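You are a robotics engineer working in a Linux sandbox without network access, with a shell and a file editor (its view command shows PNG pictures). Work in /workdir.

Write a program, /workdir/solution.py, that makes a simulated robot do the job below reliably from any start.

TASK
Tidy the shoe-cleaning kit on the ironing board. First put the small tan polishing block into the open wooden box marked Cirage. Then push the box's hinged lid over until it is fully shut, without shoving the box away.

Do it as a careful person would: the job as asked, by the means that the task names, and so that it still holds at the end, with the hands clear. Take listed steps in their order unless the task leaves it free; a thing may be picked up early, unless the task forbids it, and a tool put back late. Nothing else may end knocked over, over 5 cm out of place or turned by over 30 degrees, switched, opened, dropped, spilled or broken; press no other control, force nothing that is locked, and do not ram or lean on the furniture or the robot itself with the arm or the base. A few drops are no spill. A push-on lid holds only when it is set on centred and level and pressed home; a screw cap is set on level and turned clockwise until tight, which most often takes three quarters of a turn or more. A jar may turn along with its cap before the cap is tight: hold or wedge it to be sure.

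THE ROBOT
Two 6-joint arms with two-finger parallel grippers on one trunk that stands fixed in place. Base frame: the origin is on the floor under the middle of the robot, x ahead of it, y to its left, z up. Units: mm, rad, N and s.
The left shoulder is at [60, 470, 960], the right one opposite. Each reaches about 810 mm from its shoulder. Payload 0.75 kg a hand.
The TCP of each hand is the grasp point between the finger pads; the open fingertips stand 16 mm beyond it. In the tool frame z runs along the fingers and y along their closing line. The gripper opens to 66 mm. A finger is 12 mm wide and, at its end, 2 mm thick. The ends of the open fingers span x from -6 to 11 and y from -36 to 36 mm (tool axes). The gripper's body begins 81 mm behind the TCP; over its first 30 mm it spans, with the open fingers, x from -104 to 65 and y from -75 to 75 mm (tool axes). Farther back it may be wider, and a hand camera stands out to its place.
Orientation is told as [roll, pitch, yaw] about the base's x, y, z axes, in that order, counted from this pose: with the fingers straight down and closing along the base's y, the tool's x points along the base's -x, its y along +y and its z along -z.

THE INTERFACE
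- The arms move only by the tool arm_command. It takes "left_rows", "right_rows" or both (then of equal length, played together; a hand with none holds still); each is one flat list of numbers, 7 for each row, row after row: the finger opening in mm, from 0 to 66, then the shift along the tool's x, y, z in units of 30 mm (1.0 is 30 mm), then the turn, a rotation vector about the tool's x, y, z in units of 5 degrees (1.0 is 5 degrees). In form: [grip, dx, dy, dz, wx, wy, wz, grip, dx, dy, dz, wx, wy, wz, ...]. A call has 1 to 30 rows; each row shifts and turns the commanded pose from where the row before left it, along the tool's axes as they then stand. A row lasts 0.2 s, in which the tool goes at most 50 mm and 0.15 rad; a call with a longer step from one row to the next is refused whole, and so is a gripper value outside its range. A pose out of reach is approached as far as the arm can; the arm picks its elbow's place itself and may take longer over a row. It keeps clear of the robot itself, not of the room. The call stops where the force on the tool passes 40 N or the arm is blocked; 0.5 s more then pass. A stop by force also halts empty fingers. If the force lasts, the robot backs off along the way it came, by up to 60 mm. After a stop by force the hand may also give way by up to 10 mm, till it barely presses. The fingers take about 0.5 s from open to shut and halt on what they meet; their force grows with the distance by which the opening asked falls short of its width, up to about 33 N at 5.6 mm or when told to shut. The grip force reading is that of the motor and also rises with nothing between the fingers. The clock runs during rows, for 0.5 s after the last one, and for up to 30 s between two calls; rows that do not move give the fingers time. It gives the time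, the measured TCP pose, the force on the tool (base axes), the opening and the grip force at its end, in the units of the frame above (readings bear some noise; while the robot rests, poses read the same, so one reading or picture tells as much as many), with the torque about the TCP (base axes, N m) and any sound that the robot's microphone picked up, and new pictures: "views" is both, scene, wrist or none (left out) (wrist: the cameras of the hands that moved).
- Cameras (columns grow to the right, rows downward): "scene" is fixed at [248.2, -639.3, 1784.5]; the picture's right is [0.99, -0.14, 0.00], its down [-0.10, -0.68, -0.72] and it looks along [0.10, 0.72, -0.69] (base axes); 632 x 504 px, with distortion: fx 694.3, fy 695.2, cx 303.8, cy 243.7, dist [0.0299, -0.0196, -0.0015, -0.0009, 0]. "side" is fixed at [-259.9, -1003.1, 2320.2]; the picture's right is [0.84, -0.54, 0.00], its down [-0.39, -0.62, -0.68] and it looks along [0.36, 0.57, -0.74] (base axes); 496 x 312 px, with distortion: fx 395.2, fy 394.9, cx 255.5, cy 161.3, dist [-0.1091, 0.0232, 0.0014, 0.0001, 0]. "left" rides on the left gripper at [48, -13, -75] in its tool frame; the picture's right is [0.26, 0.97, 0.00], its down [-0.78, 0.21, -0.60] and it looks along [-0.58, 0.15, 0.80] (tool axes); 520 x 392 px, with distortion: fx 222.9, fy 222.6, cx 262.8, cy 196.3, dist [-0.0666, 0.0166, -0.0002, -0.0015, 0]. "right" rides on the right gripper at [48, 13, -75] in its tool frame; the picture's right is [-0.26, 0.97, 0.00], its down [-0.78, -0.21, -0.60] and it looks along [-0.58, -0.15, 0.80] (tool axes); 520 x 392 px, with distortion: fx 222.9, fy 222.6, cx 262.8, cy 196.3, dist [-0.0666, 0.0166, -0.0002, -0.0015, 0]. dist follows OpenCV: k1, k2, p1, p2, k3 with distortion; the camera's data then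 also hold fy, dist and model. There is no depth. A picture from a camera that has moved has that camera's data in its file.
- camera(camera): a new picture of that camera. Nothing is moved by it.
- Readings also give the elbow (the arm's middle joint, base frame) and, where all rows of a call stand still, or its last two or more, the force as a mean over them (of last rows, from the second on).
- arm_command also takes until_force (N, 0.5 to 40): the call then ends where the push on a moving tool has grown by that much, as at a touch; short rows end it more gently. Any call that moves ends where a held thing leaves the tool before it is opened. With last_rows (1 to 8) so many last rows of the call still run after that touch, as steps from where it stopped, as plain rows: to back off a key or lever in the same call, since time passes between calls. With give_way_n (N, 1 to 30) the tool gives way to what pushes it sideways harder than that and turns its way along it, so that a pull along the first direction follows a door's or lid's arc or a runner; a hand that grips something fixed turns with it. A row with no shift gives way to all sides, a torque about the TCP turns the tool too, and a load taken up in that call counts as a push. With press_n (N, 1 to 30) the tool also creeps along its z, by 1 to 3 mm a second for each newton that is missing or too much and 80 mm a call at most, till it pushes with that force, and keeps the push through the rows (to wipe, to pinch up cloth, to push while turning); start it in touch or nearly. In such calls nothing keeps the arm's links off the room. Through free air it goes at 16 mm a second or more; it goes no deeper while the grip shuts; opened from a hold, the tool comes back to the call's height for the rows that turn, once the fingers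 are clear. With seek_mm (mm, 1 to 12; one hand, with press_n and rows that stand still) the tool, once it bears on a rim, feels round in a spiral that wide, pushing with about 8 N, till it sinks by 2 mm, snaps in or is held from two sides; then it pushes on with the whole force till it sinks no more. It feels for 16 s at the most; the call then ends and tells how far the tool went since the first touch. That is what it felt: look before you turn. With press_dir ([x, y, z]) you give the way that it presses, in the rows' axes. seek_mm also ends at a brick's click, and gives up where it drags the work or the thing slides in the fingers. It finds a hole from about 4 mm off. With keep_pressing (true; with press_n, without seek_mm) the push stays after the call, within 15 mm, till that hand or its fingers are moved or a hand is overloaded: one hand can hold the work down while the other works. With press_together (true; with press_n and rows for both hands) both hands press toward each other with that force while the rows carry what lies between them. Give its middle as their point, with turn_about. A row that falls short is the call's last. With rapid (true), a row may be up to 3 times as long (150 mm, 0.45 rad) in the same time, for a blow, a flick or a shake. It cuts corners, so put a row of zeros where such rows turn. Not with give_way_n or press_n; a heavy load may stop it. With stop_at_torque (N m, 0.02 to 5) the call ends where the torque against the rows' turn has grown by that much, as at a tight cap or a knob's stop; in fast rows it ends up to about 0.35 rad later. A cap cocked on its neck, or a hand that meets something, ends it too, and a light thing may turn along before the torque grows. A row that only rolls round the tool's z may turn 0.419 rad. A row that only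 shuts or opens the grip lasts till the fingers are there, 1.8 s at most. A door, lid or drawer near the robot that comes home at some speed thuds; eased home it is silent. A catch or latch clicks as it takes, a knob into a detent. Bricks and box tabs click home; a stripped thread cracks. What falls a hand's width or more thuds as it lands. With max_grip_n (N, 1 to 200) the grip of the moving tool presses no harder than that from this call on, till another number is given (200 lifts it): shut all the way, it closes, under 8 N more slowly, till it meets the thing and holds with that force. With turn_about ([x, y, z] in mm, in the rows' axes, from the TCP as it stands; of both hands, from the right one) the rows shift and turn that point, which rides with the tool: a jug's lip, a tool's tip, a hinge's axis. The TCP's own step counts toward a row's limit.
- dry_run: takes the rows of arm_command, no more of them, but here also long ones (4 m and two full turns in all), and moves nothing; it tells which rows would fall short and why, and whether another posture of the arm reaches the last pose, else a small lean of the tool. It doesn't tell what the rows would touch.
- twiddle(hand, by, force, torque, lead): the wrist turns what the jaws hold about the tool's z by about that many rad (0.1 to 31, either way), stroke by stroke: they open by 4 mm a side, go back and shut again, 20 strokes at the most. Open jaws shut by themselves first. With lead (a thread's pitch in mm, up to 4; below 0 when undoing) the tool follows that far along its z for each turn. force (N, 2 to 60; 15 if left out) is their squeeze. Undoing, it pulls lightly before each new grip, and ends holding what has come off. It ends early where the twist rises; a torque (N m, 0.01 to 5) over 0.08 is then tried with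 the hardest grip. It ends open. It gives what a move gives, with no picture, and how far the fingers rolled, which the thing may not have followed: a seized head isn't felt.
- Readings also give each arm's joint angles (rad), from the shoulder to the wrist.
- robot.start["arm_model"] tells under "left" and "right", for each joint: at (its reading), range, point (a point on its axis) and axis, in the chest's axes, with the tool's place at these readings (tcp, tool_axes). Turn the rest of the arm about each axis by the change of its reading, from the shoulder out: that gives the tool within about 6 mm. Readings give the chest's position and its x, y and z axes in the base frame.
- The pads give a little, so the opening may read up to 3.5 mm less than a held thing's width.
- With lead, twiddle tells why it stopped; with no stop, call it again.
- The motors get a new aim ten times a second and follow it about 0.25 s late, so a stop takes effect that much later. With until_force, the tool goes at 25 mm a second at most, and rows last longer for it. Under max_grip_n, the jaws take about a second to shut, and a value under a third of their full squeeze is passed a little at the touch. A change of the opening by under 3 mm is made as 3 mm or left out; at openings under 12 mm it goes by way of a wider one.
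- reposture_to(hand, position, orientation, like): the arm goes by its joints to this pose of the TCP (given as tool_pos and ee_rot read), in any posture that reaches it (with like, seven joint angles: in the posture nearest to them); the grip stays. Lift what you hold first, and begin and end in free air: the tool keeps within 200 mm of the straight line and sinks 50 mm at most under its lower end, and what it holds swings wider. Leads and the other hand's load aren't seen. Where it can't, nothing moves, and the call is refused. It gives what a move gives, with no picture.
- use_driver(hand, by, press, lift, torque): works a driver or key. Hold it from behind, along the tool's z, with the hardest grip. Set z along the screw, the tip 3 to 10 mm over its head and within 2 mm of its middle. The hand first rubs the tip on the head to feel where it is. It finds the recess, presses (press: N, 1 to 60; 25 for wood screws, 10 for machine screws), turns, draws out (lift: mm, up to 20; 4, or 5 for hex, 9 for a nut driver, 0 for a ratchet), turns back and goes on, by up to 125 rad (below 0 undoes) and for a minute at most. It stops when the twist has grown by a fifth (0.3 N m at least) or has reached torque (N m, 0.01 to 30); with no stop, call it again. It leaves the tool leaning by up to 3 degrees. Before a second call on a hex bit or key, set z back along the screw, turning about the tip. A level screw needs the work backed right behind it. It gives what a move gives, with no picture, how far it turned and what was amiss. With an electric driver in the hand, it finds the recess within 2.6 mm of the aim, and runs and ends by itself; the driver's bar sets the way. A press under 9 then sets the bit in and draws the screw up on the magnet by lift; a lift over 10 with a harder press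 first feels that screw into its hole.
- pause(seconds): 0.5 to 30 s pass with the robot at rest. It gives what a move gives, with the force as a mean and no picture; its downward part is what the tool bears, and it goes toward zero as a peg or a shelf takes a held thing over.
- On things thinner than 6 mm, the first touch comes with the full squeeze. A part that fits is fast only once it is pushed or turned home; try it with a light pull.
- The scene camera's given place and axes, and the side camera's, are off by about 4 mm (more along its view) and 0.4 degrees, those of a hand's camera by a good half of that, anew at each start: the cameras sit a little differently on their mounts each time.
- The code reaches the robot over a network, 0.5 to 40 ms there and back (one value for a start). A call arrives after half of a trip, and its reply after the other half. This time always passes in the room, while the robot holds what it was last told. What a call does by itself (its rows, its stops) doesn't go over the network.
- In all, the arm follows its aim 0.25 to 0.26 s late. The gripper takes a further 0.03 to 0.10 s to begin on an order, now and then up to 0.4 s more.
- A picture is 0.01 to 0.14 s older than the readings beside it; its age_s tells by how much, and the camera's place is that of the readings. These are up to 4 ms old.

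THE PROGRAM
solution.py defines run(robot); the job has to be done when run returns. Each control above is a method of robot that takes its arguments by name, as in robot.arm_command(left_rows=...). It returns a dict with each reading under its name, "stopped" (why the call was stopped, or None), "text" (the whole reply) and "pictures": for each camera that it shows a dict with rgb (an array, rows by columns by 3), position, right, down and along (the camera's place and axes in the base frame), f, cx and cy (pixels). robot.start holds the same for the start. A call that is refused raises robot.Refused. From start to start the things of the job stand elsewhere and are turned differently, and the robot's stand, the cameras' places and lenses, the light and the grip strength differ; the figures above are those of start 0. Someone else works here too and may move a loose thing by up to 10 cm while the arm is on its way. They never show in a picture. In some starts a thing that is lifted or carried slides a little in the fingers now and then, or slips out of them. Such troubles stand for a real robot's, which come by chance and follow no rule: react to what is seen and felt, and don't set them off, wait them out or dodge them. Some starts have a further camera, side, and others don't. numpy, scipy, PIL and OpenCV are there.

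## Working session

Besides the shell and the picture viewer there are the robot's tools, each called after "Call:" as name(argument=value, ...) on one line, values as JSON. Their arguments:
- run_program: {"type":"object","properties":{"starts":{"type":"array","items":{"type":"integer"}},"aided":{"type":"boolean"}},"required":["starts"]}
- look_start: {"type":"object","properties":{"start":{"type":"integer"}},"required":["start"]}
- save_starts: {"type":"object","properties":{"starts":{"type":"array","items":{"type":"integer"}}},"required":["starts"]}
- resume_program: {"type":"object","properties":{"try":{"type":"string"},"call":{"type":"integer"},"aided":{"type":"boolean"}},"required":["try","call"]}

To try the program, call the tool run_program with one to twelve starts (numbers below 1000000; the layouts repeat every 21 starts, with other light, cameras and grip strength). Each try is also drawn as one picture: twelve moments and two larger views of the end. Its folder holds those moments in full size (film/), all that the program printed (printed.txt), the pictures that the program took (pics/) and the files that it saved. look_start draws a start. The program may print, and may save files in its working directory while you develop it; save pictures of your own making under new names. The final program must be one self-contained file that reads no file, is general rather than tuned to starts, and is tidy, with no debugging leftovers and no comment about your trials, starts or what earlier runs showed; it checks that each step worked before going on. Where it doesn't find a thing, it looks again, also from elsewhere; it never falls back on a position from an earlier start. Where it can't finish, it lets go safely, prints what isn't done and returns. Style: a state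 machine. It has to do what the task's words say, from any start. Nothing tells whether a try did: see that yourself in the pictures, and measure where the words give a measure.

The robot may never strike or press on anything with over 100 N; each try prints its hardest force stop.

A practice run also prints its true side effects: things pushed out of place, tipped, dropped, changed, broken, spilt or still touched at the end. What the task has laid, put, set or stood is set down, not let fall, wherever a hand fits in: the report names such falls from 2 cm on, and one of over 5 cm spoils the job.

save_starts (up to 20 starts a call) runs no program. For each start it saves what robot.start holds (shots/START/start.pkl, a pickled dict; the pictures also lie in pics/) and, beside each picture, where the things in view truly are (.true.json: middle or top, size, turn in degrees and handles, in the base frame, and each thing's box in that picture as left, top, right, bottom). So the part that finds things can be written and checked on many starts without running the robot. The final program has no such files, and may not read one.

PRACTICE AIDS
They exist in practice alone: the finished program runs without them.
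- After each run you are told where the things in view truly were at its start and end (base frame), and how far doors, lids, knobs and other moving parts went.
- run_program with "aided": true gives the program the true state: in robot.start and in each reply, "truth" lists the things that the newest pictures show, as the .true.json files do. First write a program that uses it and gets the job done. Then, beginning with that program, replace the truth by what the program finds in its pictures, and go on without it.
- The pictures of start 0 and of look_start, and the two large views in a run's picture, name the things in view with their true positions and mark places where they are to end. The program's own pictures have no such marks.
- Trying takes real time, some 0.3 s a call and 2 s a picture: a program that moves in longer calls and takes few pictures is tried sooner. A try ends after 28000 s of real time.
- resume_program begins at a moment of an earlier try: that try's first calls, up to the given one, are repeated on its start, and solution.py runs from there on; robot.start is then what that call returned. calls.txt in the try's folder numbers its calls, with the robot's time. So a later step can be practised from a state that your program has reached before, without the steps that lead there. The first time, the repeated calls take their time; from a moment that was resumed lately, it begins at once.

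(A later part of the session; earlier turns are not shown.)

```bash
cd /workdir/dev; cat src/f_poses.py src/g_arm.py; cat harness.py rep.py
```

```text
# ---------------------------------------------------------------------------- key poses

BOX_MARGIN, BLOCK_MARGIN, BOARD_MARGIN, FURNITURE_MARGIN = 5.0, 3.0, 4.0, 14.0
GRASP_DEPTH = 23.0      # how far the fingertips reach below the block's top
SIGHT = unit([-0.3, 0, 0.95])       # tool axes: the middle of the hand camera's clear view
QUARTER_TURNS = np.round(Rotation.create_group("O").as_matrix())


class Scene:
    """Where the things are, as far as is known.

    room and box are places (x, y, yaw), lid is an angle, block is its pose while it lies and held its pose in the
    hand while it is carried. What is not known is None. idle is the space that the resting arm takes.
    lifted tells that the block has been gripped at some time, stowed that it has been seen in the box.
    """

    def __init__(self):
        self.room = self.box = self.block = self.held = self.idle = None
        self.lid, self.lifted, self.stowed = LID_OPEN, False, False

    def block_is_lost(self):
        return self.block is None and self.held is None and not self.stowed

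    def furniture(self, wary=1.0):
        room = standing(self.room)
        found = [Obstacle(part.at(room), FURNITURE_MARGIN * wary ** 0.3) for part in FURNITURE]
        found += [Obstacle(part.at(room), BOARD_MARGIN * wary) for part in (BOARD, IRON_REST)]
        return found + [Obstacle(part, FURNITURE_MARGIN) for part in (ROBOT_TABLE, self.idle) if part is not None]

    def box_parts(self, wary=1.0, hollow=False, lid=True):
        if self.box is None:
            return [Obstacle(ANYWHERE_ON_BOARD.at(standing(self.room)), BOX_MARGIN)]
        parts = BOX_WALLS if hollow else [BOX_BODY]
        if lid:
            parts = parts + [part.at(lid_frame(self.lid)) for part in (LID, LID_TAB)]
        return [Obstacle(part.at(standing(self.box)), BOX_MARGIN * wary) for part in parts]

    def loose_things(self, wary=1.0, hollow=False, block=True):
        found = self.box_parts(wary, hollow)
        if block and self.block is not None:
            found.append(Obstacle(Cuboid(self.block, BLOCK_HALF), BLOCK_MARGIN * wary))
        return found

    def obstacles(self, wary=1.0, hollow=False, block=True):
        return self.furniture(wary) + self.loose_things(wary, hollow, block)


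def leaning(samples):
    """Rotations for rows of (yaw, lean about x, lean about y)."""
    return turn(samples[:, 1:2] * X + samples[:, 2:3] * Y) @ turn(samples[:, :1] * Z)


def squared(rotations):
    """The nearest rotations by whole quarter turns."""
    return QUARTER_TURNS[np.argmax(np.einsum("...ij,kij->...k", rotations, QUARTER_TURNS), axis=-1)]


def height_of(rotations):
    """How far the block's middle lies over its lowest point."""
    return np.abs(rotations[..., 2, :]) @ BLOCK_HALF


def sweep(q, other):
    return np.linalg.norm((q - other) * JOINT_SWEEP, axis=-1)


def choose_view(space, targets, screens, near, tried, rng):
    """A posture, close to near, in which the hand camera sees the targets from a new side, and its cost.

    screens are the (body, pose) pairs that may hide targets; tried are the places it has looked from.
    """
    camera, middle = space.model.camera, targets.mean(axis=0)

    def rate(samples):
        rotations = leaning(samples) @ DOWN
        eyes = middle + samples[:, 4:6] @ (X, Y) - samples[:, 3:4] * (rotations @ SIGHT)
        poses = frame(rotations, eyes - rotations @ camera)
        q, cost = space.rate(poses)
        x, y, z = np.moveaxis(apply(inverse(poses), targets) - camera, -1, 0)
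        outside = np.maximum(np.abs(np.arctan2(-x, z) - 0.3) - 0.22, 0) + np.maximum(np.abs(np.arctan2(y, z)) - 0.5, 0)
        unseen = hidden(np.tile(targets, (len(eyes), 1)), np.repeat(eyes, len(targets), axis=0), screens)
        cost += 60 * np.mean(outside + unseen.reshape(outside.shape), axis=1) + sweep(q, near) / 100
        cost += ((samples[:, 3] - 250) / 60) ** 2
        return q, cost + sum(30 * np.exp(-np.sum((eyes - eye) ** 2, axis=1) / 120 ** 2) for eye in tried)

    sample, cost = evolve(lambda samples: rate(samples)[1], (-np.pi, -1.1, -1.1, 180, -90, -90),
                          (np.pi, 1.1, 1.1, 480, 90, 90), rng, rounds=30)
    return rate(sample[None])[0][0], cost


def grips(block):
    """The ways to take the block from above: the tool's axes in the block's frame, and the free length."""
    axis = np.abs(block[2, :3]).argmax()
    up = np.eye(3)[axis] * np.sign(block[2, axis])
    for closing in (Y, Z):
        if not closing @ up:
            for side in (-1, 1):
                axes = np.array([np.cross(side * closing, -up), side * closing, -up]).T
                yield axes, np.abs(axes[:, 0]) @ BLOCK_HALF


def held_poses(axes, samples):
    """The block's poses in the hand for rows of (shift along the block, pitch of the hand)."""
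    top = np.abs(axes[:, 2]) @ BLOCK_HALF
    tips = samples[:, :1] * axes[:, 0] + (GRASP_DEPTH - top - 6 * np.abs(np.sin(samples[:, 1:2]))) * axes[:, 2]
    return inverse(frame(axes @ turn(samples[:, 1:2] * Y), tips) @ shifted(z=-FINGER_TIP))


class Placing:
    """Rates ways to lay the block into the box, with the fingers closing along the box's length.

    A sample is (x, y, yaw, lean x, lean y) of the block in the box's frame, the gap under it,
    and the shift and lean (x, y, lean x, lean y) of the hand where it enters over the rim.
    """

    LOW = np.array([-45, -25, -0.6, -0.6, -0.6, 1, -35, -30, -0.8, -0.8])
    HIGH = np.array([45, 25, 0.6, 0.6, 0.6, 25, 35, 30, 0.8, 0.8])
    FACINGS = (np.pi / 2, -np.pi / 2)
    STAGES = np.array([0, 0.3, 0.55, 0.8, 1])[:, None, None]

    def __init__(self, model, scene, facing):
        self.model, self.box, self.facing = model, standing(scene.box), facing
        self.space = Space(model, scene.obstacles(hollow=True, block=False), GRIP_RELEASE)
        self.around = scene.box_parts(hollow=True)

    def poses(self, samples, held):
        """The tool's poses at the box's floor and over its rim, and how far the block's middle falls."""
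        posture = DOWN @ squared(held[..., :3, :3])
        lying = leaning(samples[:, 2:5] + self.facing * X) @ posture
        fall = height_of(lying) + samples[:, 5] - height_of(posture)
        low = frame(lying, np.c_[samples[:, :2], BOX_WALL + height_of(lying) + samples[:, 5]])
        over = turn(samples[:, 8:9] * X + samples[:, 9:10] * Y) @ lying
        high = frame(over, np.c_[samples[:, :2] + samples[:, 6:8], BOX_HEIGHT + 18 + height_of(over)])
        return self.box @ low @ inverse(held), self.box @ high @ inverse(held), fall

    def rate(self, samples, held):
        """Postures at the box's floor and over its rim, and the costs."""
        low, high, fall = self.poses(samples, held)
        (q_low, cost_low), (q_high, cost_high) = self.space.rate(low), self.space.rate(high)
        cost = cost_low + 0.4 * cost_high + (fall / 7) ** 2 + np.maximum(fall - 14, 0) * 4
        good = np.flatnonzero(cost < 1000)
        cost[cost >= 1000] += 1000
        if len(good):
            q = (q_low[good] + self.STAGES * (q_high - q_low)[good]).reshape(-1, 6)
            blocks = self.model.tool(q) @ np.tile(np.broadcast_to(held, low.shape)[good], (len(self.STAGES), 1, 1))
            centres = apply(blocks, BLOCK_SPHERES[:, :3])
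            crowding = crowding_of(np.hstack([(cuboid.distances(centres) - BLOCK_SPHERES[:, 3]) / margin
                                              for cuboid, margin in self.around]))
            crowding[len(good):-len(good)] += self.space.crowding(q[len(good):-len(good)])
            cost[good] += 0.4 * np.minimum(crowding.reshape(-1, len(good)).sum(axis=0), 1000)
            cost[good] += sweep(q_high, q_low)[good] / 100
        return q_low, q_high, cost


Grasp = namedtuple("Grasp", "held cost")
Laying = namedtuple("Laying", "facing sample low high cost")
Push = namedtuple("Push", "sample path cost")


def cheapest(choices):
    return min(choices, key=lambda choice: choice.cost)


def persist(search, good_enough):
    """Repeats a search, which may get caught in a poor choice, while its result is within reach but dear."""
    best = search()
    for _ in range(3):
        if good_enough < best.cost < 1000:
            best = cheapest([best, search()])
    return best


def choose_grasp(model, scene, rng):
    """The block's pose in the hand that serves best both to take it and to lay it into the box."""
    space, options = Space(model, scene.obstacles(block=False), GRIP_OPEN), list(grips(scene.block))

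    def choose(placing):
        def rate(samples):
            helds = np.array([held_poses(axes, samples[:, :2] * (length, 1)) for axes, length in options])
            q, costs = (np.array(part) for part in zip(*[space.rate(scene.block @ inverse(held)) for held in helds]))
            _, q_high, cost = placing.rate(samples[:, 2:], helds[0])
            costs = costs + sweep(q, q_high) / 150
            return (helds[costs.argmin(axis=0), np.arange(len(samples))],
                    costs.min(axis=0) + cost + 8 * samples[:, 0] ** 2 + 3 * samples[:, 1] ** 2)

        sample, cost = evolve(lambda samples: rate(samples)[1], np.r_[-0.45, -0.6, Placing.LOW],
                              np.r_[0.45, 0.6, Placing.HIGH], rng)
        return Grasp(rate(sample[None])[0][0], cost)

    return persist(lambda: cheapest(choose(Placing(model, scene, facing)) for facing in Placing.FACINGS), 24)


def choose_laying(model, scene, rng, like=None):
    """How to lay the block, as it is held, into the box; with like, close to that earlier choice."""
    def choose(facing, near=None):
        placing = Placing(model, scene, facing)
        sample, cost = evolve(lambda samples: placing.rate(samples, scene.held)[2], Placing.LOW, Placing.HIGH, rng, near)
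        low, high, _ = placing.rate(sample[None], scene.held)
        return Laying(facing, sample, low[0], high[0], cost)

    if like:
        return choose(like.facing, like.sample)
    return persist(lambda: cheapest(choose(facing) for facing in Placing.FACINGS), 18)


def choose_setting_down(model, scene, near, rng):
    """A posture that sets the held block down on a free part of the board close to near, and its cost."""
    space, room = Space(model, scene.obstacles(), GRIP_OPEN, scene.held), standing(scene.room)
    posture = DOWN @ squared(scene.held[:3, :3])

    def rate(samples):
        blocks = room @ frame(turn(samples[:, 2:] * Z) @ posture, samples * (X + Y) + (height_of(posture) + 2) * Z)
        q, cost = space.rate(blocks @ inverse(scene.held))
        return q, cost + np.linalg.norm(blocks[:, :3, 3] - near, axis=1) / 10

    sample, cost = evolve(lambda samples: rate(samples)[1], (-135, -750, -np.pi), (135, -55, np.pi), rng)
    return rate(sample[None])[0][0], cost


class Pushing:
    """Rates ways to push the lid over with one finger of the open hand on its outer face.

    A sample is the fingertip's place on the lid (along the hinge, from the hinge), the hand's (yaw, lean x, lean y)
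    at the first touch, the share of the lid's turn that the hand follows, and by its sign the finger.
    """

    LOW, HIGH = (-78, 65, -np.pi, -1.6, -1.6, -0.3, -1), (78, 108, np.pi, 1.6, 1.6, 1, 1)
    RUN_UP, DRAW_BACK = 16.0, 45.0

    def __init__(self, model, scene):
        self.box = standing(scene.box)
        self.space = Space(model, scene.furniture(wary=2) + scene.box_parts(wary=2, lid=False), GRIP_OPEN)
        self.fingers = hand_spheres(GRIP_OPEN, model.camera[1])[:FINGER_SPHERES]
        end = LID_FALLS - rad(17) if scene.lid > LID_FALLS else 0
        self.angles = np.r_[scene.lid, np.linspace(scene.lid, end, 5), end]

    def poses(self, samples, pushers):
        """The tool's poses (stages x samples), and how far the tip stands off the lid where a flank pushes it."""
        lids = self.box @ lid_frame(self.angles)[:, None]
        turned = turn(np.multiply.outer(self.angles[0] - self.angles, samples[:, 5:6]) * self.box[:3, 0])
        rotations = np.swapaxes(lids[..., :3, :3], -1, -2) @ turned @ leaning(samples[:, 2:5]) @ DOWN
        local = frame(rotations, samples[:, :3] * (1, -1, 0)) @ frame(origin=-self.fingers[pushers.argmax(axis=1), :3])
        centres, radii = apply(local, self.fingers[:, :3]), self.fingers[:, 3]
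        over = pushers & np.all(LID.beyond(centres)[1][..., :2] < radii[:, None], axis=-1)
        standoff = np.max(np.where(over, radii - centres[..., 2], 0), axis=-1)
        local[..., 2, 3] += LID_THICK + standoff
        local[0, :, 2, 3] += self.RUN_UP
        local[-1] = local[-1] @ shifted(z=-self.DRAW_BACK)
        return lids @ local, standoff

    def rate(self, samples):
        """Postures (stages x samples) and costs."""
        pushers = np.outer(samples[:, 6], self.fingers[:, 1]) >= 0
        poses, standoff = self.poses(samples, pushers)
        q, cost = (part.reshape(standoff.shape + part.shape[1:]) for part in self.space.rate(poses.reshape(-1, 4, 4)))
        cost = cost.max(axis=0) + cost.mean(axis=0) + sweep(q[1:], q[:-1]).sum(axis=0) / 100
        cost += (standoff.max(axis=0) / 10) ** 2 + 3 * (samples[:, 0] / 70) ** 4 + ((samples[:, 1] - 93) / 12) ** 2
        good = np.flatnonzero(cost < 1000)
        cost[cost >= 1000] += 1000
        for stage, angle in enumerate(self.angles if len(good) else []):
            centres = self.space.centres(q[stage, good])
            gaps = self._lid_gaps(centres, angle)
            if stage:
                gaps[:, :FINGER_SPHERES] += 99 * pushers[good]
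            cost[good] += 0.3 * crowding_of(gaps)
            for fallen in (0.7, 0.4) if angle < LID_FALLS + rad(10) else ():
                gaps = self._lid_gaps(centres, angle * fallen)
                cost[good] += 0.1 * crowding_of(gaps[:, FINGER_SPHERES:]) + 0.3 * (gaps.min(axis=1) < 1)
        return q, cost

    def _lid_gaps(self, centres, angle):
        lid = self.box @ lid_frame(angle)
        return (np.minimum(LID.at(lid).distances(centres), LID_TAB.at(lid).distances(centres)) - self.space.radii) / 6


def choose_push(model, scene, near, rng, like=None):
    """How to push the lid, starting close to the posture near; with like, as in that earlier choice."""
    pushing = Pushing(model, scene)

    def rate(samples):
        q, costs = pushing.rate(samples)
        return q, costs + sweep(q[0], near) / 200

    def choose():
        sample = like.sample if like else evolve(lambda samples: rate(samples)[1], Pushing.LOW, Pushing.HIGH, rng)[0]
        q, costs = rate(sample[None])
        return Push(sample, q[:, 0], costs[0])

    return choose() if like else persist(choose, 14)


# ---------------------------------------------------------------------------- moving an arm

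JOINT_DOUBT = np.array([12, 12, 12, 45, 35, 50]) / 1000     # how far a joint may truly be from its reading
JOINT_DRIFT = np.array([6, 6, 9, 13, 13, 13]) / 1000        # how much of that may change over a long move

# A joint sags under its load and trails its command by its friction: rad, and rad per mm that the arm reaches out.
SAG, SAG_BY_REACH = np.array([0, 9.5, 0, 0, 0, 0]) / 1e3, np.array([0, -56, 0, 0, 0, 0]) / 1e6
FRICTION, FRICTION_BY_REACH = np.array([0.3, 6.5, 6.5, 2.8, 3.5, 3]) / 1e3, np.array([4.5, 26, 0, 0, 0, 0]) / 1e6


class Upset(Exception):
    """Something is not as planned."""


class Arm:
    """Moves one arm along paths of true postures; its camera's error is how far the joints are from their readings."""

    def __init__(self, robot, side):
        self.robot, self.side = robot, side
        self.model, self.camera = ArmModel(robot.start, side), Camera(JOINT_DOUBT)
        self._read(robot.start)
        self.aim, self.sag, self.grip = self.reading, SAG, GRIP_OPEN
        self.surveyed = False

    def _read(self, reply):
        self.reading = np.array(reply[f"{self.side}_joint angles"])[self.model.joints]
        self.opening = reply[f"{self.side}_grip_width"]

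    def posture(self):
        return self.reading + self.camera.error

    def pose(self):
        return self.model.tool(self.posture())

    def spheres(self):
        return self.model.spheres(self.posture(), self.opening)

    def steps(self, path):
        """How far the hand moves (mm, its turning counted in) and turns (rad) in each step of a path."""
        poses = self.model.tool(path)
        moves = inverse(poses[:-1]) @ poses[1:]
        turns = np.linalg.norm(turn_vector(moves[:, :3, :3]), axis=1)
        return np.linalg.norm(moves[:, :3, 3], axis=1) + 60 * turns, turns

    def distance(self, goal):
        return self.steps(np.array([self.posture(), goal]))[0][0]

    def set_grip(self, opening):
        self.grip = opening
        self._command(np.tile([opening, 0, 0, 0, 0, 0, 0], (4, 1)))

    def follow(self, path, paces, tolerance):
        """Goes along a finely divided path at these mm per row, then makes up for what it falls short."""
        self.camera.add_doubt(JOINT_DRIFT * np.clip(travel(path).sum() / 300, 0.25, 1))
        self._play(path, paces)
        for _ in range(2):
            if tolerance < self.distance(path[-1]) < 25:
                self._play(np.linspace(self.posture(), path[-1], 8), 6)
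        if self.distance(path[-1]) > 12 + tolerance:
            raise Upset("the arm falls short of its aim")

    def _play(self, path, paces):
        """Leads each joint by its sag and its friction, and learns from where it comes to rest."""
        readings = self.reading + path - path[0]
        reach = np.linalg.norm(self.model.tool(readings)[:, :2, 3] - self.model.shoulder[:2], axis=1, keepdims=True)
        sag, friction = self.sag + SAG_BY_REACH * reach, FRICTION + FRICTION_BY_REACH * reach
        headings = [np.clip((self.aim - self.reading - sag[0]) / friction[0], -1, 1)]
        for step in np.diff(path, axis=0):
            headings.append(np.clip(headings[-1] + step / 0.002, -1, 1))
        aims = np.vstack([self.aim, (readings + sag + friction * headings)[1:]])
        lengths, turns = self.steps(aims)
        clock = np.r_[0, np.cumsum(np.maximum(lengths / paces, turns / 0.11) + 1e-6)]
        ticks = np.linspace(0, clock[-1], int(clock[-1]) + 2)
        poses = self.model.tool(np.array([np.interp(ticks, clock, joint) for joint in aims.T]).T)
        moves = inverse(poses[:-1]) @ poses[1:]
        rows = np.c_[np.full(len(moves), self.grip), moves[:, :3, 3] / 30, turn_vector(moves[:, :3, :3]) / rad(5)]
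        self._command(np.vstack([rows, [self.grip, 0, 0, 0, 0, 0, 0]]))
        self.aim = aims[-1]
        self.sag = np.clip(self.sag + np.clip(0.6 * (readings[-1] - self.reading), -0.008, 0.008), SAG - 0.03, SAG + 0.03)

    def _command(self, rows):
        for first in range(0, len(rows), 30):
            reply = self.robot.arm_command(**{f"{self.side}_rows": np.float64(rows[first:first + 30]).ravel().tolist()})
            self._read(reply)
            if reply["stopped"]:
                self.aim, self.sag = self.reading, SAG
                raise Upset(f"the arm stopped: {reply['stopped']}")


# ======== development harness (not part of the final program)
import pickle, time as _time
np.set_printoptions(precision=1, suppress=True, linewidth=200)
_LOG = []; _S = dict(state='', truth={}, pics={}, t=0, F=None, calls=0, sounds=[])
import builtins
_OUT = []
def print(*a):
    text = ' '.join(str(x) for x in a); _OUT.append(text)
    if not text.startswith(('   L', '     go', 'STATE', 'grasp', 'laying', 'push ')): builtins.print(text[:110])
class _Spy:
    def __init__(s, robot):
        s.r = robot; s.start = robot.start; s.Refused = robot.Refused; s._note(robot.start)
    def _note(s, d):
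        for t in d.get('truth') or []: _S['truth'][t['name']] = t
        _S['pics'].update(d.get('pictures') or {})
        if 't' in d: _S['t'] = d['t']
        _S['calls'] += 1
    def camera(s, **kw):
        d = s.r.camera(**kw); s._note(d); return d
    def arm_command(s, **kw):
        d = s.r.arm_command(**kw); s._note(d); side = [k for k in kw if k.endswith('_rows')][0][:-5]
        _S['F'] = np.array(d[side + '_force'])
        _S.setdefault('moves', []).append((kw, {k: v for k, v in d.items() if k not in ('pictures', 'truth')}))
        if d.get('heard'): print('   !! call', _S['calls'] - 1, 'heard', d.get('heard'))
        return d
def _wrap(a, p=2 * np.pi): return (a + p / 2) % p - p / 2
def _report(w, arm, before):
    sc = w.scene; tr = _S['truth']; out = f"   L{len(_LOG)} c{_S['calls'] - 1} t{_S['t']:.0f}"
    f = lambda x: '/'.join(f'{s:.0f}:{l:.0f}' for s, l in zip(x.support, x.length))
    if getattr(w, 'box_fit', None): out += f' box[{f(w.box_fit)}] lid {np.degrees(sc.lid):.0f}'
    if getattr(w, 'block_fit', None): out += f' blk[{f(w.block_fit)}]'
    b, k, l = (tr.get(n) for n in ('shoe polish box', 'felt polishing block', 'shoe polish box lid'))
    if b and sc.box is not None:
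        tb = np.array([b['centre'][0], b['centre'][1], rad(b['yaw'])])
        out += f" eB {np.r_[sc.box[:2] - tb[:2], np.degrees(_wrap(sc.box[2] - tb[2]))]}" + (f" tl {l['now']:.0f}" if l else '')
        est = sc.block if sc.held is None else arm.pose() @ sc.held
        if k and est is not None:
            out += f" eK {apply(inverse(standing(sc.box)), [est[:3, 3]])[0] - apply(inverse(standing(tb)), [k['centre']])[0]} tilt {np.degrees(np.arccos(np.clip(est[2, 2], -1, 1))):.0f}/{k.get('tilt')}"
    if sc.held is not None: out += f" held {sc.held[:3, 3]} w {arm.opening}"
    if arm: out += f" d {moved_by(arm.pose(), arm.model.tool(arm.reading + before['errors'][arm.side][0])):.1f} F {np.linalg.norm(_S['F']) if _S['F'] is not None else 0:.0f}"
    print(out)
    _LOG.append(dict(before=before, after=_snap(w), side=arm and arm.side, pics=dict(_S['pics']), truth=dict(tr), call=_S['calls'] - 1, state=_S['state']))
    _S['pics'] = {}; w.box_fit = w.block_fit = None
def _snap(w):
    cams = {**w.cameras, **{s: a.camera for s, a in w.arms.items()}}
    return dict(scene={k: v for k, v in vars(w.scene).items() if k != 'idle'}, errors={n: (c.error.copy(), c.doubt.copy(), c.tint_counts.astype(np.float32)) for n, c in cams.items()},
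                arms={s: (a.reading.copy(), a.opening) for s, a in w.arms.items()})
def _spy_on(name):
    inner = getattr(Watch, name)
    def outer(w, *a, **kw):
        before = _snap(w); r = inner(w, *a, **kw); _report(w, a[0] if a else None, before); return r
    setattr(Watch, name, outer)
_spy_on('look'); _spy_on('first_look')
_seek = Watch.seek_block
def _spy_seek(w):
    _seek(w); b = getattr(w, 'block_fit', None); sc = w.scene
    print('     go seek: stowed', sc.stowed, 'block', sc.block is not None and (sc.block[:3, 3], sc.block[2, :3]), b and (b.support, b.length))
Watch.seek_block = _spy_seek
_follow = Arm.follow
def _spy_follow(arm, path, *a, **kw):
    n = _S['calls']
    try: return _follow(arm, path, *a, **kw)
    finally: print(f"     go {arm.steps(path)[0].sum():.0f} mm, {_S['calls'] - n} calls, short {arm.distance(path[-1]):.1f}")
Arm.follow = _spy_follow
_run = run
def run(robot):
    t0 = _time.process_time()
    try: _run(_Spy(robot))
    finally:
        print('cpu %.0f s, sim %.0f s, looks %d' % (_time.process_time() - t0, _S['t'], len(_LOG)))
        open('dev.txt', 'w').write('\n'.join(_OUT) + '\n')
        pickle.dump(dict(start={k: v for k, v in robot.start.items()}, looks=_LOG, moves=_S.get('moves')), open('log.pkl', 'wb'))
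# replay helpers: rebuild a Watch as it stood before/after a look of a logged try
FILES='abcdefghi'
exec(open('/workdir/dev/lib.py').read())
import glob
def log(run): return pickle.load(open((glob.glob(f'/workdir/runs/{run}/log.pkl') or glob.glob(f'/workdir/runs/{run}*/log.pkl'))[0],'rb'))
class Stub:
    def __init__(s,start): s.start=start; s.pics={}
    def camera(s,camera): return {'pictures':{camera:s.pics[camera]}}
def watch_at(G,i,when='after'):
    L=G['looks'][i]; S=L[when]; r=Stub(G['start']); r.pics=L['pics']; arms=[Arm(r,s) for s in ('left','right')]; w=Watch(r,arms)
    for a in arms: a.reading,a.opening=S['arms'][a.side]
    for n,c in {**w.cameras,**{a.side:a.camera for a in arms}}.items():
        c.error,c.doubt,c.tint_counts=(np.array(x,float) for x in S['errors'][n])
    vars(w.scene).update(S['scene'])
    return w,w.arms.get(L['side']),L
def overlay(G,i,name=None,S=1,raw=False):
    w,arm,L=watch_at(G,i); name=name or arm.side; data=L['pics'][name]; pic=w._picture(name,data); sc=w.scene
    parts=box_parts(sc.box,sc.lid) if sc.box is not None else []
    blk=sc.block if sc.held is None else arm.pose()@sc.held
    if blk is not None: parts=parts+[(BLOCK_LOOK,blk)]
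    im=show(pic,data,pic.pose(),[] if raw else parts,S)
    cv2.putText(im,f'L{i}',(24,40),0,0.7,(255,255,255),2); return im
if __name__=='__main__':
    G=log(sys.argv[1]); idx=eval(sys.argv[2]); name=sys.argv[3] if len(sys.argv)>3 and sys.argv[3]!='-' else None
    montage([overlay(G,i,name) for i in idx],int(sys.argv[4]) if len(sys.argv)>4 else 3)
```

```bash
cd /workdir; ls runs; cat runs/008_start106*/dev.txt | cut -c1-230 | tail -60; cat dev/t_in2.py
```

```text
003_start23
004_start16
005_start0
005_start10
005_start14
005_start19
005_start3
005_start9
006_start2
007_start0
007_start10
007_start13
007_start14
007_start19
007_start20
007_start3
007_start9
008_start100
008_start101
008_start102
008_start103
008_start104
008_start105
008_start106
008_start107
008_start108
008_start109
008_start110
008_start115
STATE take_stock
   L20 c79 t68 box[110:121/96:106/51:53] lid 100 blk[3:4/16:20/0:0] eB [3.5 3.2 0.4] tl 100 eK [65.6 72.7 18. ] tilt 90/0 d 0.2 F 9
STATE decide
STATE plan_grasp
grasp left [167, 45089] 
plan_grasp: there is no room for the hand
STATE take_stock
   L21 c82 t68 box[111:123/95:107/52:55] lid 100 blk[3:4/16:20/0:0] eB [3.3 3.1 0.4] tl 100 eK [65.7 72.3 18. ] tilt 90/0 d 0.1 F 9
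STATE decide
STATE plan_grasp
grasp left [159, 45115] 
plan_grasp: there is no room for the hand
STATE take_stock
   L22 c85 t68 box[111:122/95:108/52:54] lid 100 blk[3:4/16:21/0:0] eB [3.5 3.1 0.4] tl 100 eK [66.1 71.2 18. ] tilt 90/0 d 0.1 F 9
STATE decide
STATE plan_grasp
grasp left [145, 45296] 
STATE reach_block
     go 97 mm, 1 calls, short 0.9
   L23 c89 t173 box[127:136/118:141/47:50] lid 100 blk[5:7/10:13/0:0] eB [4.1 3.  0.4] tl 100 eK [64.6 71.4 18. ] tilt 90/0 d 1.4 F 17
     go 100 mm, 1 calls, short 2.6
   L24 c93 t176 box[70:76/143:167/51:57] lid 100 blk[2:4/9:12/0:1] eB [4.5 3.2 0.2] tl 100 eK [64.  70.1 18. ] tilt 90/0 d 1.6 F 16
     go 134 mm, 1 calls, short 3.1
   L25 c97 t178 box[11:11/141:169/26:28] lid 100 blk[0:0/10:13/0:0] eB [ 4.   3.5 -0. ] tl 100 eK [64.2 69.2 18. ] tilt 90/0 d 0.9 F 14
     go 145 mm, 1 calls, short 2.4
   L26 c101 t180 box[0:0/136:169/73:80] lid 100 blk[0:0/11:13/0:0] eB [4.1 2.8 0.2] tl 100 eK [64.7 67.9 18. ] tilt 90/0 d 0.0 F 12
     go 109 mm, 1 calls, short 2.6
   L27 c105 t183 box[0:0/133:170/109:124] lid 100 blk[0:0/10:13/0:3] eB [ 3.7  3.3 -0. ] tl 100 eK [65.  67.2 18. ] tilt 90/0 d 0.0 F 4
     go 114 mm, 1 calls, short 1.4
   L28 c109 t187 box[0:0/129:164/109:124] lid 100 blk[0:0/11:13/0:2] eB [ 3.5  3.4 -0. ] tl 100 eK [64.4 63.9 18. ] tilt 90/0 d 0.0 F 9
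     go 122 mm, 1 calls, short 2.7
   L29 c113 t189 box[0:0/123:155/109:124] lid 100 blk[0:0/17:17/0:2] eB [3.5 3.5 0.1] tl 100 eK [65.1 62.  18. ] tilt 90/0 d 0.0 F 12
     go 101 mm, 1 calls, short 1.3
   L30 c117 t192 box[0:0/98:133/108:124] lid 100 blk[0:0/16:16/0:2] eB [ 4.   3.6 -0.1] tl 100 eK [65.8 61.4 18. ] tilt 90/0 d 0.0 F 13
     go 94 mm, 1 calls, short 1.3
   L31 c121 t194 box[22:23/101:121/103:119] lid 100 blk[0:0/16:16/0:3] eB [ 4.4  3.3 -0.2] tl 100 eK [64.5 60.9 18. ] tilt 90/0 d 7.2 F 15
     go 93 mm, 1 calls, short 1.6
   L32 c125 t198 box[40:43/100:114/92:108] lid 100 blk[16:17/0:0/0:0] eB [4.1 3.3 0.1] tl 100 eK [62.5 44.6 18. ] tilt 90/0 d 1.7 F 16
reach_block: the block is not where it was
STATE take_stock
   L33 c128 t198 box[49:52/100:116/92:121] lid 100 blk[15:16/0:0/0:0] eB [3.9 3.5 0.2] tl 100 eK [64.  44.1 18. ] tilt 90/0 d 1.0 F 16
STATE decide
STATE plan_grasp
grasp left [399, 38866] 
plan_grasp: there is no room for the hand
STATE take_stock
   L34 c131 t198 box[49:53/99:115/92:121] lid 100 blk[16:17/0:0/0:0] eB [3.8 3.5 0.1] tl 100 eK [65. 44. 18.] tilt 90/0 d 0.2 F 16
STATE decide
STATE plan_grasp
grasp left [392, 38778] 
plan_grasp: there is no room for the hand
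STATE take_stock
   L35 c134 t198 box[51:54/99:113/92:121] lid 100 blk[16:17/9:10/0:0] eB [3.7 3.5 0.2] tl 100 eK [65.9 44.  18. ] tilt 90/0 d 0.3 F 16
STATE decide
STATE plan_grasp
     go 95 mm, 1 calls, short 1.7
   L36 c138 t239 box[25:26/101:119/103:133] lid 100 blk[0:0/7:7/0:5] eB [ 4.4  3.4 -0.1] tl 100 d 1.1 F 16
give_up: the block is not where it was
Not done: putting the block into the box and then shutting the lid.
cpu 179 s, sim 239 s, looks 37
from rep import *
runs=['006_start2']+['007_start%s'%s for s in (0,3,9,10,13,14,19,20)]
for r in runs:
    G=log(r); out={0:[],1:[]}; t=time.time()
    for i,L in enumerate(G['looks'][:45]):
        if not i or L['after']['scene']['lid']<1.5: continue
        w,arm,L=watch_at(G,i); sc=w.scene
        if sc.held is not None: continue
        v=[block_shows_in_box(w._picture(n,d),sc.box,sc.lid) for n,d in L['pics'].items() if n!='side']
        out[int(sc.stowed)].append('/'.join('%.0f'%(100*x) for x in v))
    print(r,'\n  empty',' '.join(out[0]),'\n  full ',' '.join(out[1][:8]))
```

```bash
cd /workdir; cat runs/008_start108*/dev.txt | cut -c1-230 | tail -70
```

```text
     go 93 mm, 1 calls, short 1.5
   L14 c56 t73 box[32:34/105:110/49:53] lid 101 blk[38:44] eB [-3.8  0.3  0.2] tl 100 eK [-1.9  1.1 -0.7] tilt 21/19 held [-3.  -0.5 27.9] w 48.8 d 1.7 F 7
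     go 85 mm, 1 calls, short 2.3
   L15 c60 t76 box[51:58/105:110/38:42] lid 101 blk[43:53] eB [-3.6  0.   0.3] tl 100 eK [-0.8  2.2 -1.2] tilt 14/14 held [-3.9 -0.3 27.8] w 48.8 d 2.0 F 14
     go 84 mm, 1 calls, short 3.6
   L16 c64 t78 box[63:76/98:102/50:54] lid 100 blk[40:50] eB [-3.   0.6  0.2] tl 100 eK [-0.6  1.5 -1.7] tilt 9/9 held [-4.7 -0.5 28.1] w 48.8 d 1.5 F 12
     go 82 mm, 1 calls, short 5.3
carry_block: the arm stopped: stopped in row 4 (right hand): the held thing left the tool; the commanded pose is now the measured one
STATE take_stock
   L17 c68 t81 box[79:117/96:106/60:64] lid 100 eB [-2.7  0.9  0.3] tl 101 d 1.1 F 2
     go seek: stowed True block False None
STATE back_off
     go 120 mm, 1 calls, short 5.4
   L18 c72 t85 box[93:133/98:109/37:40] lid 101 eB [-2.7  0.3  0.2] tl 101 d 1.0 F 6
     go 208 mm, 1 calls, short 4.0
   L19 c76 t91 box[78:90/98:109/27:28] lid 100 eB [-2.6  0.6  0.3] tl 101 d 3.9 F 9
STATE take_stock
   L20 c80 t93 box[126:157/98:110/23:24] lid 101 eB [-2.7  0.9  0.5] tl 101 d 0.3 F 5
STATE decide
STATE plan_push
grasp right [7] [-43.   91.3  -0.4  -0.6  -1.2  -0.3   0.3]
STATE reach_lid
     go 235 mm, 1 calls, short 2.5
   L21 c84 t100 box[57:72/91:97/40:42] lid 100 eB [-2.7  0.8  0.6] tl 101 d 2.6 F 18
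     go 127 mm, 1 calls, short 1.3
   L22 c88 t102 box[156:198/74:79/48:70] lid 101 eB [-2.8  0.7  0.4] tl 101 d 2.8 F 17
     go 100 mm, 1 calls, short 2.0
   L23 c92 t107 box[158:186/64:67/74:96] lid 101 eB [-2.7  0.2  0.4] tl 101 d 1.5 F 21
     go 75 mm, 1 calls, short 1.8
   L24 c96 t109 box[124:162/49:51/68:84] lid 101 eB [-2.3 -0.3  0.6] tl 101 d 1.4 F 22
     go 73 mm, 1 calls, short 1.6
   L25 c100 t111 box[115:136/53:55/54:68] lid 101 eB [-3.7  0.7  0.7] tl 101 d 2.4 F 17
     go 6 mm, 1 calls, short 1.1
   L26 c104 t112 box[114:132/56:59/54:67] lid 101 eB [-3.4  0.5  0.6] tl 101 d 1.1 F 15
STATE push_lid
     go 163 mm, 1 calls, short 2.5
STATE take_stock
   L27 c108 t117 box[75:80/97:105/36:38] lid 20 eB [-3.5  1.3  0.4] tl 20 d 3.3 F 18
STATE decide
STATE plan_push
grasp right [12] [-30.4  97.3  -0.7  -0.3  -0.5  -0.2   0.3]
STATE reach_lid
     go 91 mm, 1 calls, short 3.8
   L28 c112 t122 box[74:77/84:101/30:32] lid 19 eB [-3.4  1.2  0.7] tl 20 d 1.0 F 18
     go 80 mm, 1 calls, short 1.6
   L29 c116 t124 box[66:82/81:91/32:34] lid 20 eB [-3.6  1.5  0.6] tl 20 d 1.8 F 8
STATE push_lid
     go 94 mm, 1 calls, short 32.1
push_lid: the arm stopped: stopped in row 10 (right hand): the force on the tool passed its limit at 40 N (the readings are from after the stop); the commanded pose is now the measured one
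STATE take_stock
   L30 c120 t126 box[66:79/82:94/30:31] lid 20 eB [-3.7  0.8  0.5] tl 20 d 0.9 F 3
STATE decide
STATE plan_push
grasp right [11] [-30.3  97.7  -0.7  -0.2  -0.5  -0.3   0.4]
STATE reach_lid
     go 13 mm, 2 calls, short 1.1
   L31 c125 t132 box[70:84/81:94/31:33] lid 20 eB [-3.3  1.2  0.7] tl 20 d 0.6 F 17
STATE push_lid
   !! call 126 heard thud
     go 97 mm, 1 calls, short 7.3
STATE take_stock
   L32 c129 t136 box[76:81/84:87/24:26] lid 1 eB [-4.3  1.8  0.8] tl -0 d 2.0 F 10
STATE decide
STATE check_lid
     go 116 mm, 1 calls, short 2.2
   L33 c133 t139 box[104:110/93:97/23:24] lid -1 eB [-3.6  0.8  0.8] tl -0 d 1.7 F 10
   L34 c136 t139 box[102:108/93:97/23:24] lid -1 eB [-3.4  0.8  0.8] tl -0 d 0.4 F 10
STATE finish
The block is in the box and the lid is shut.
cpu 62 s, sim 139 s, looks 35
```

```bash
cd /workdir/dev; OMP_NUM_THREADS=1 python rep.py 008_start108 '[16,17,19,27,30,32]' - 3; cp o.png m0.png;  OMP_NUM_THREADS=1 python rep.py 008_start106 '[13,14,15,16,17,18]' - 3; cp o.png m1.png; sed -n 1,60p ../runs/008_start106*/dev.txt | cut -c1-220 | tail -32
```

```text
     go 80 mm, 1 calls, short 1.0
   L8 c33 t45 box[36:38/108:133/51:53] lid 100 blk[44:52] eB [3.8 2.7 0.5] tl 100 eK [-1.7  0.5 -0.2] tilt 21/22 held [-2.5  1.7 12.8] w 48.8 d 1.0 F 10
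     go 81 mm, 1 calls, short 1.6
   L9 c37 t47 box[46:50/107:126/50:53] lid 100 blk[33:43] eB [3.3 3.  0.8] tl 100 eK [ 0.6  1.2 -1. ] tilt 29/32 held [-2.5  1.7 13.5] w 48.8 d 2.5 F 21
     go 73 mm, 1 calls, short 1.3
   L10 c41 t49 box[48:53/104:120/49:52] lid 99 blk[27:34] eB [3.1 3.3 0.7] tl 100 eK [ 2.1  1.3 -0.7] tilt 37/41 held [-2.5  1.7 13.5] w 48.8 d 0.8 F 7
STATE lower_block
     go 44 mm, 1 calls, short 2.6
   L11 c45 t52 box[50:55/101:114/48:51] lid 100 blk[19:23] eB [2.8 3.2 0.4] tl 100 eK [ 2.3  1.7 -1.3] tilt 29/32 held [-2.5  1.7 13.5] w 48.8 d 1.0 F 5
     go 43 mm, 1 calls, short 1.3
   L12 c49 t54 box[53:58/103:113/50:52] lid 100 blk[0:0] eB [3.3 3.1 0.3] tl 100 eK [ 1.   1.7 -1.7] tilt 20/23 held [-2.5  1.7 13.5] w 48.8 d 1.2 F 7
     go 41 mm, 1 calls, short 1.2
   L13 c53 t57 box[17:18/97:105/49:51] lid 99 blk[0:0] eB [3.2 4.6 0.8] tl 100 eK [ 2.3 -0.5 -2.1] tilt 11/15 held [-2.5  1.7 13.5] w 48.8 d 1.8 F 6
     go 36 mm, 1 calls, short 1.0
   L14 c57 t59 box[0:0/105:112/53:61] lid 99 blk[0:0] eB [3.2 3.8 0.4] tl 100 eK [ 2.   1.1 -3.8] tilt 6/9 held [-2.5  1.7 13.5] w 48.8 d 0.0 F 6
STATE release_block
     go 86 mm, 1 calls, short 3.0
   L15 c62 t64 box[65:76/103:113/56:59] lid 100 eB [3.3 3.  0. ] tl 100 d 1.4 F 8
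     go 80 mm, 1 calls, short 3.4
   L16 c66 t66 box[120:131/104:122/51:54] lid 100 eB [3.3 3.1 0.3] tl 100 d 0.6 F 8
STATE take_stock
   L17 c70 t68 box[120:132/105:124/50:52] lid 100 eB [3.5 3.3 0.3] tl 100 d 0.4 F 9
     go seek: stowed False block (array([527.3, 293.3, 919. ]), array([-1.,  0.,  0.])) (array([ 2.9, 14.6,  0. ]), array([ 4.1, 15.5,  0. ]))
STATE decide
STATE plan_grasp
grasp left [176, 45612] 
plan_grasp: there is no room for the hand
STATE take_stock
   L18 c73 t68 box[109:119/104:111/50:52] lid 100 blk[2:4/15:17/0:0] eB [3.3 2.9 0.4] tl 100 eK [64.2 76.2 18. ] tilt 90/0 d 0.3 F 9
STATE decide
STATE plan_grasp
grasp left [172, 45206] 
```

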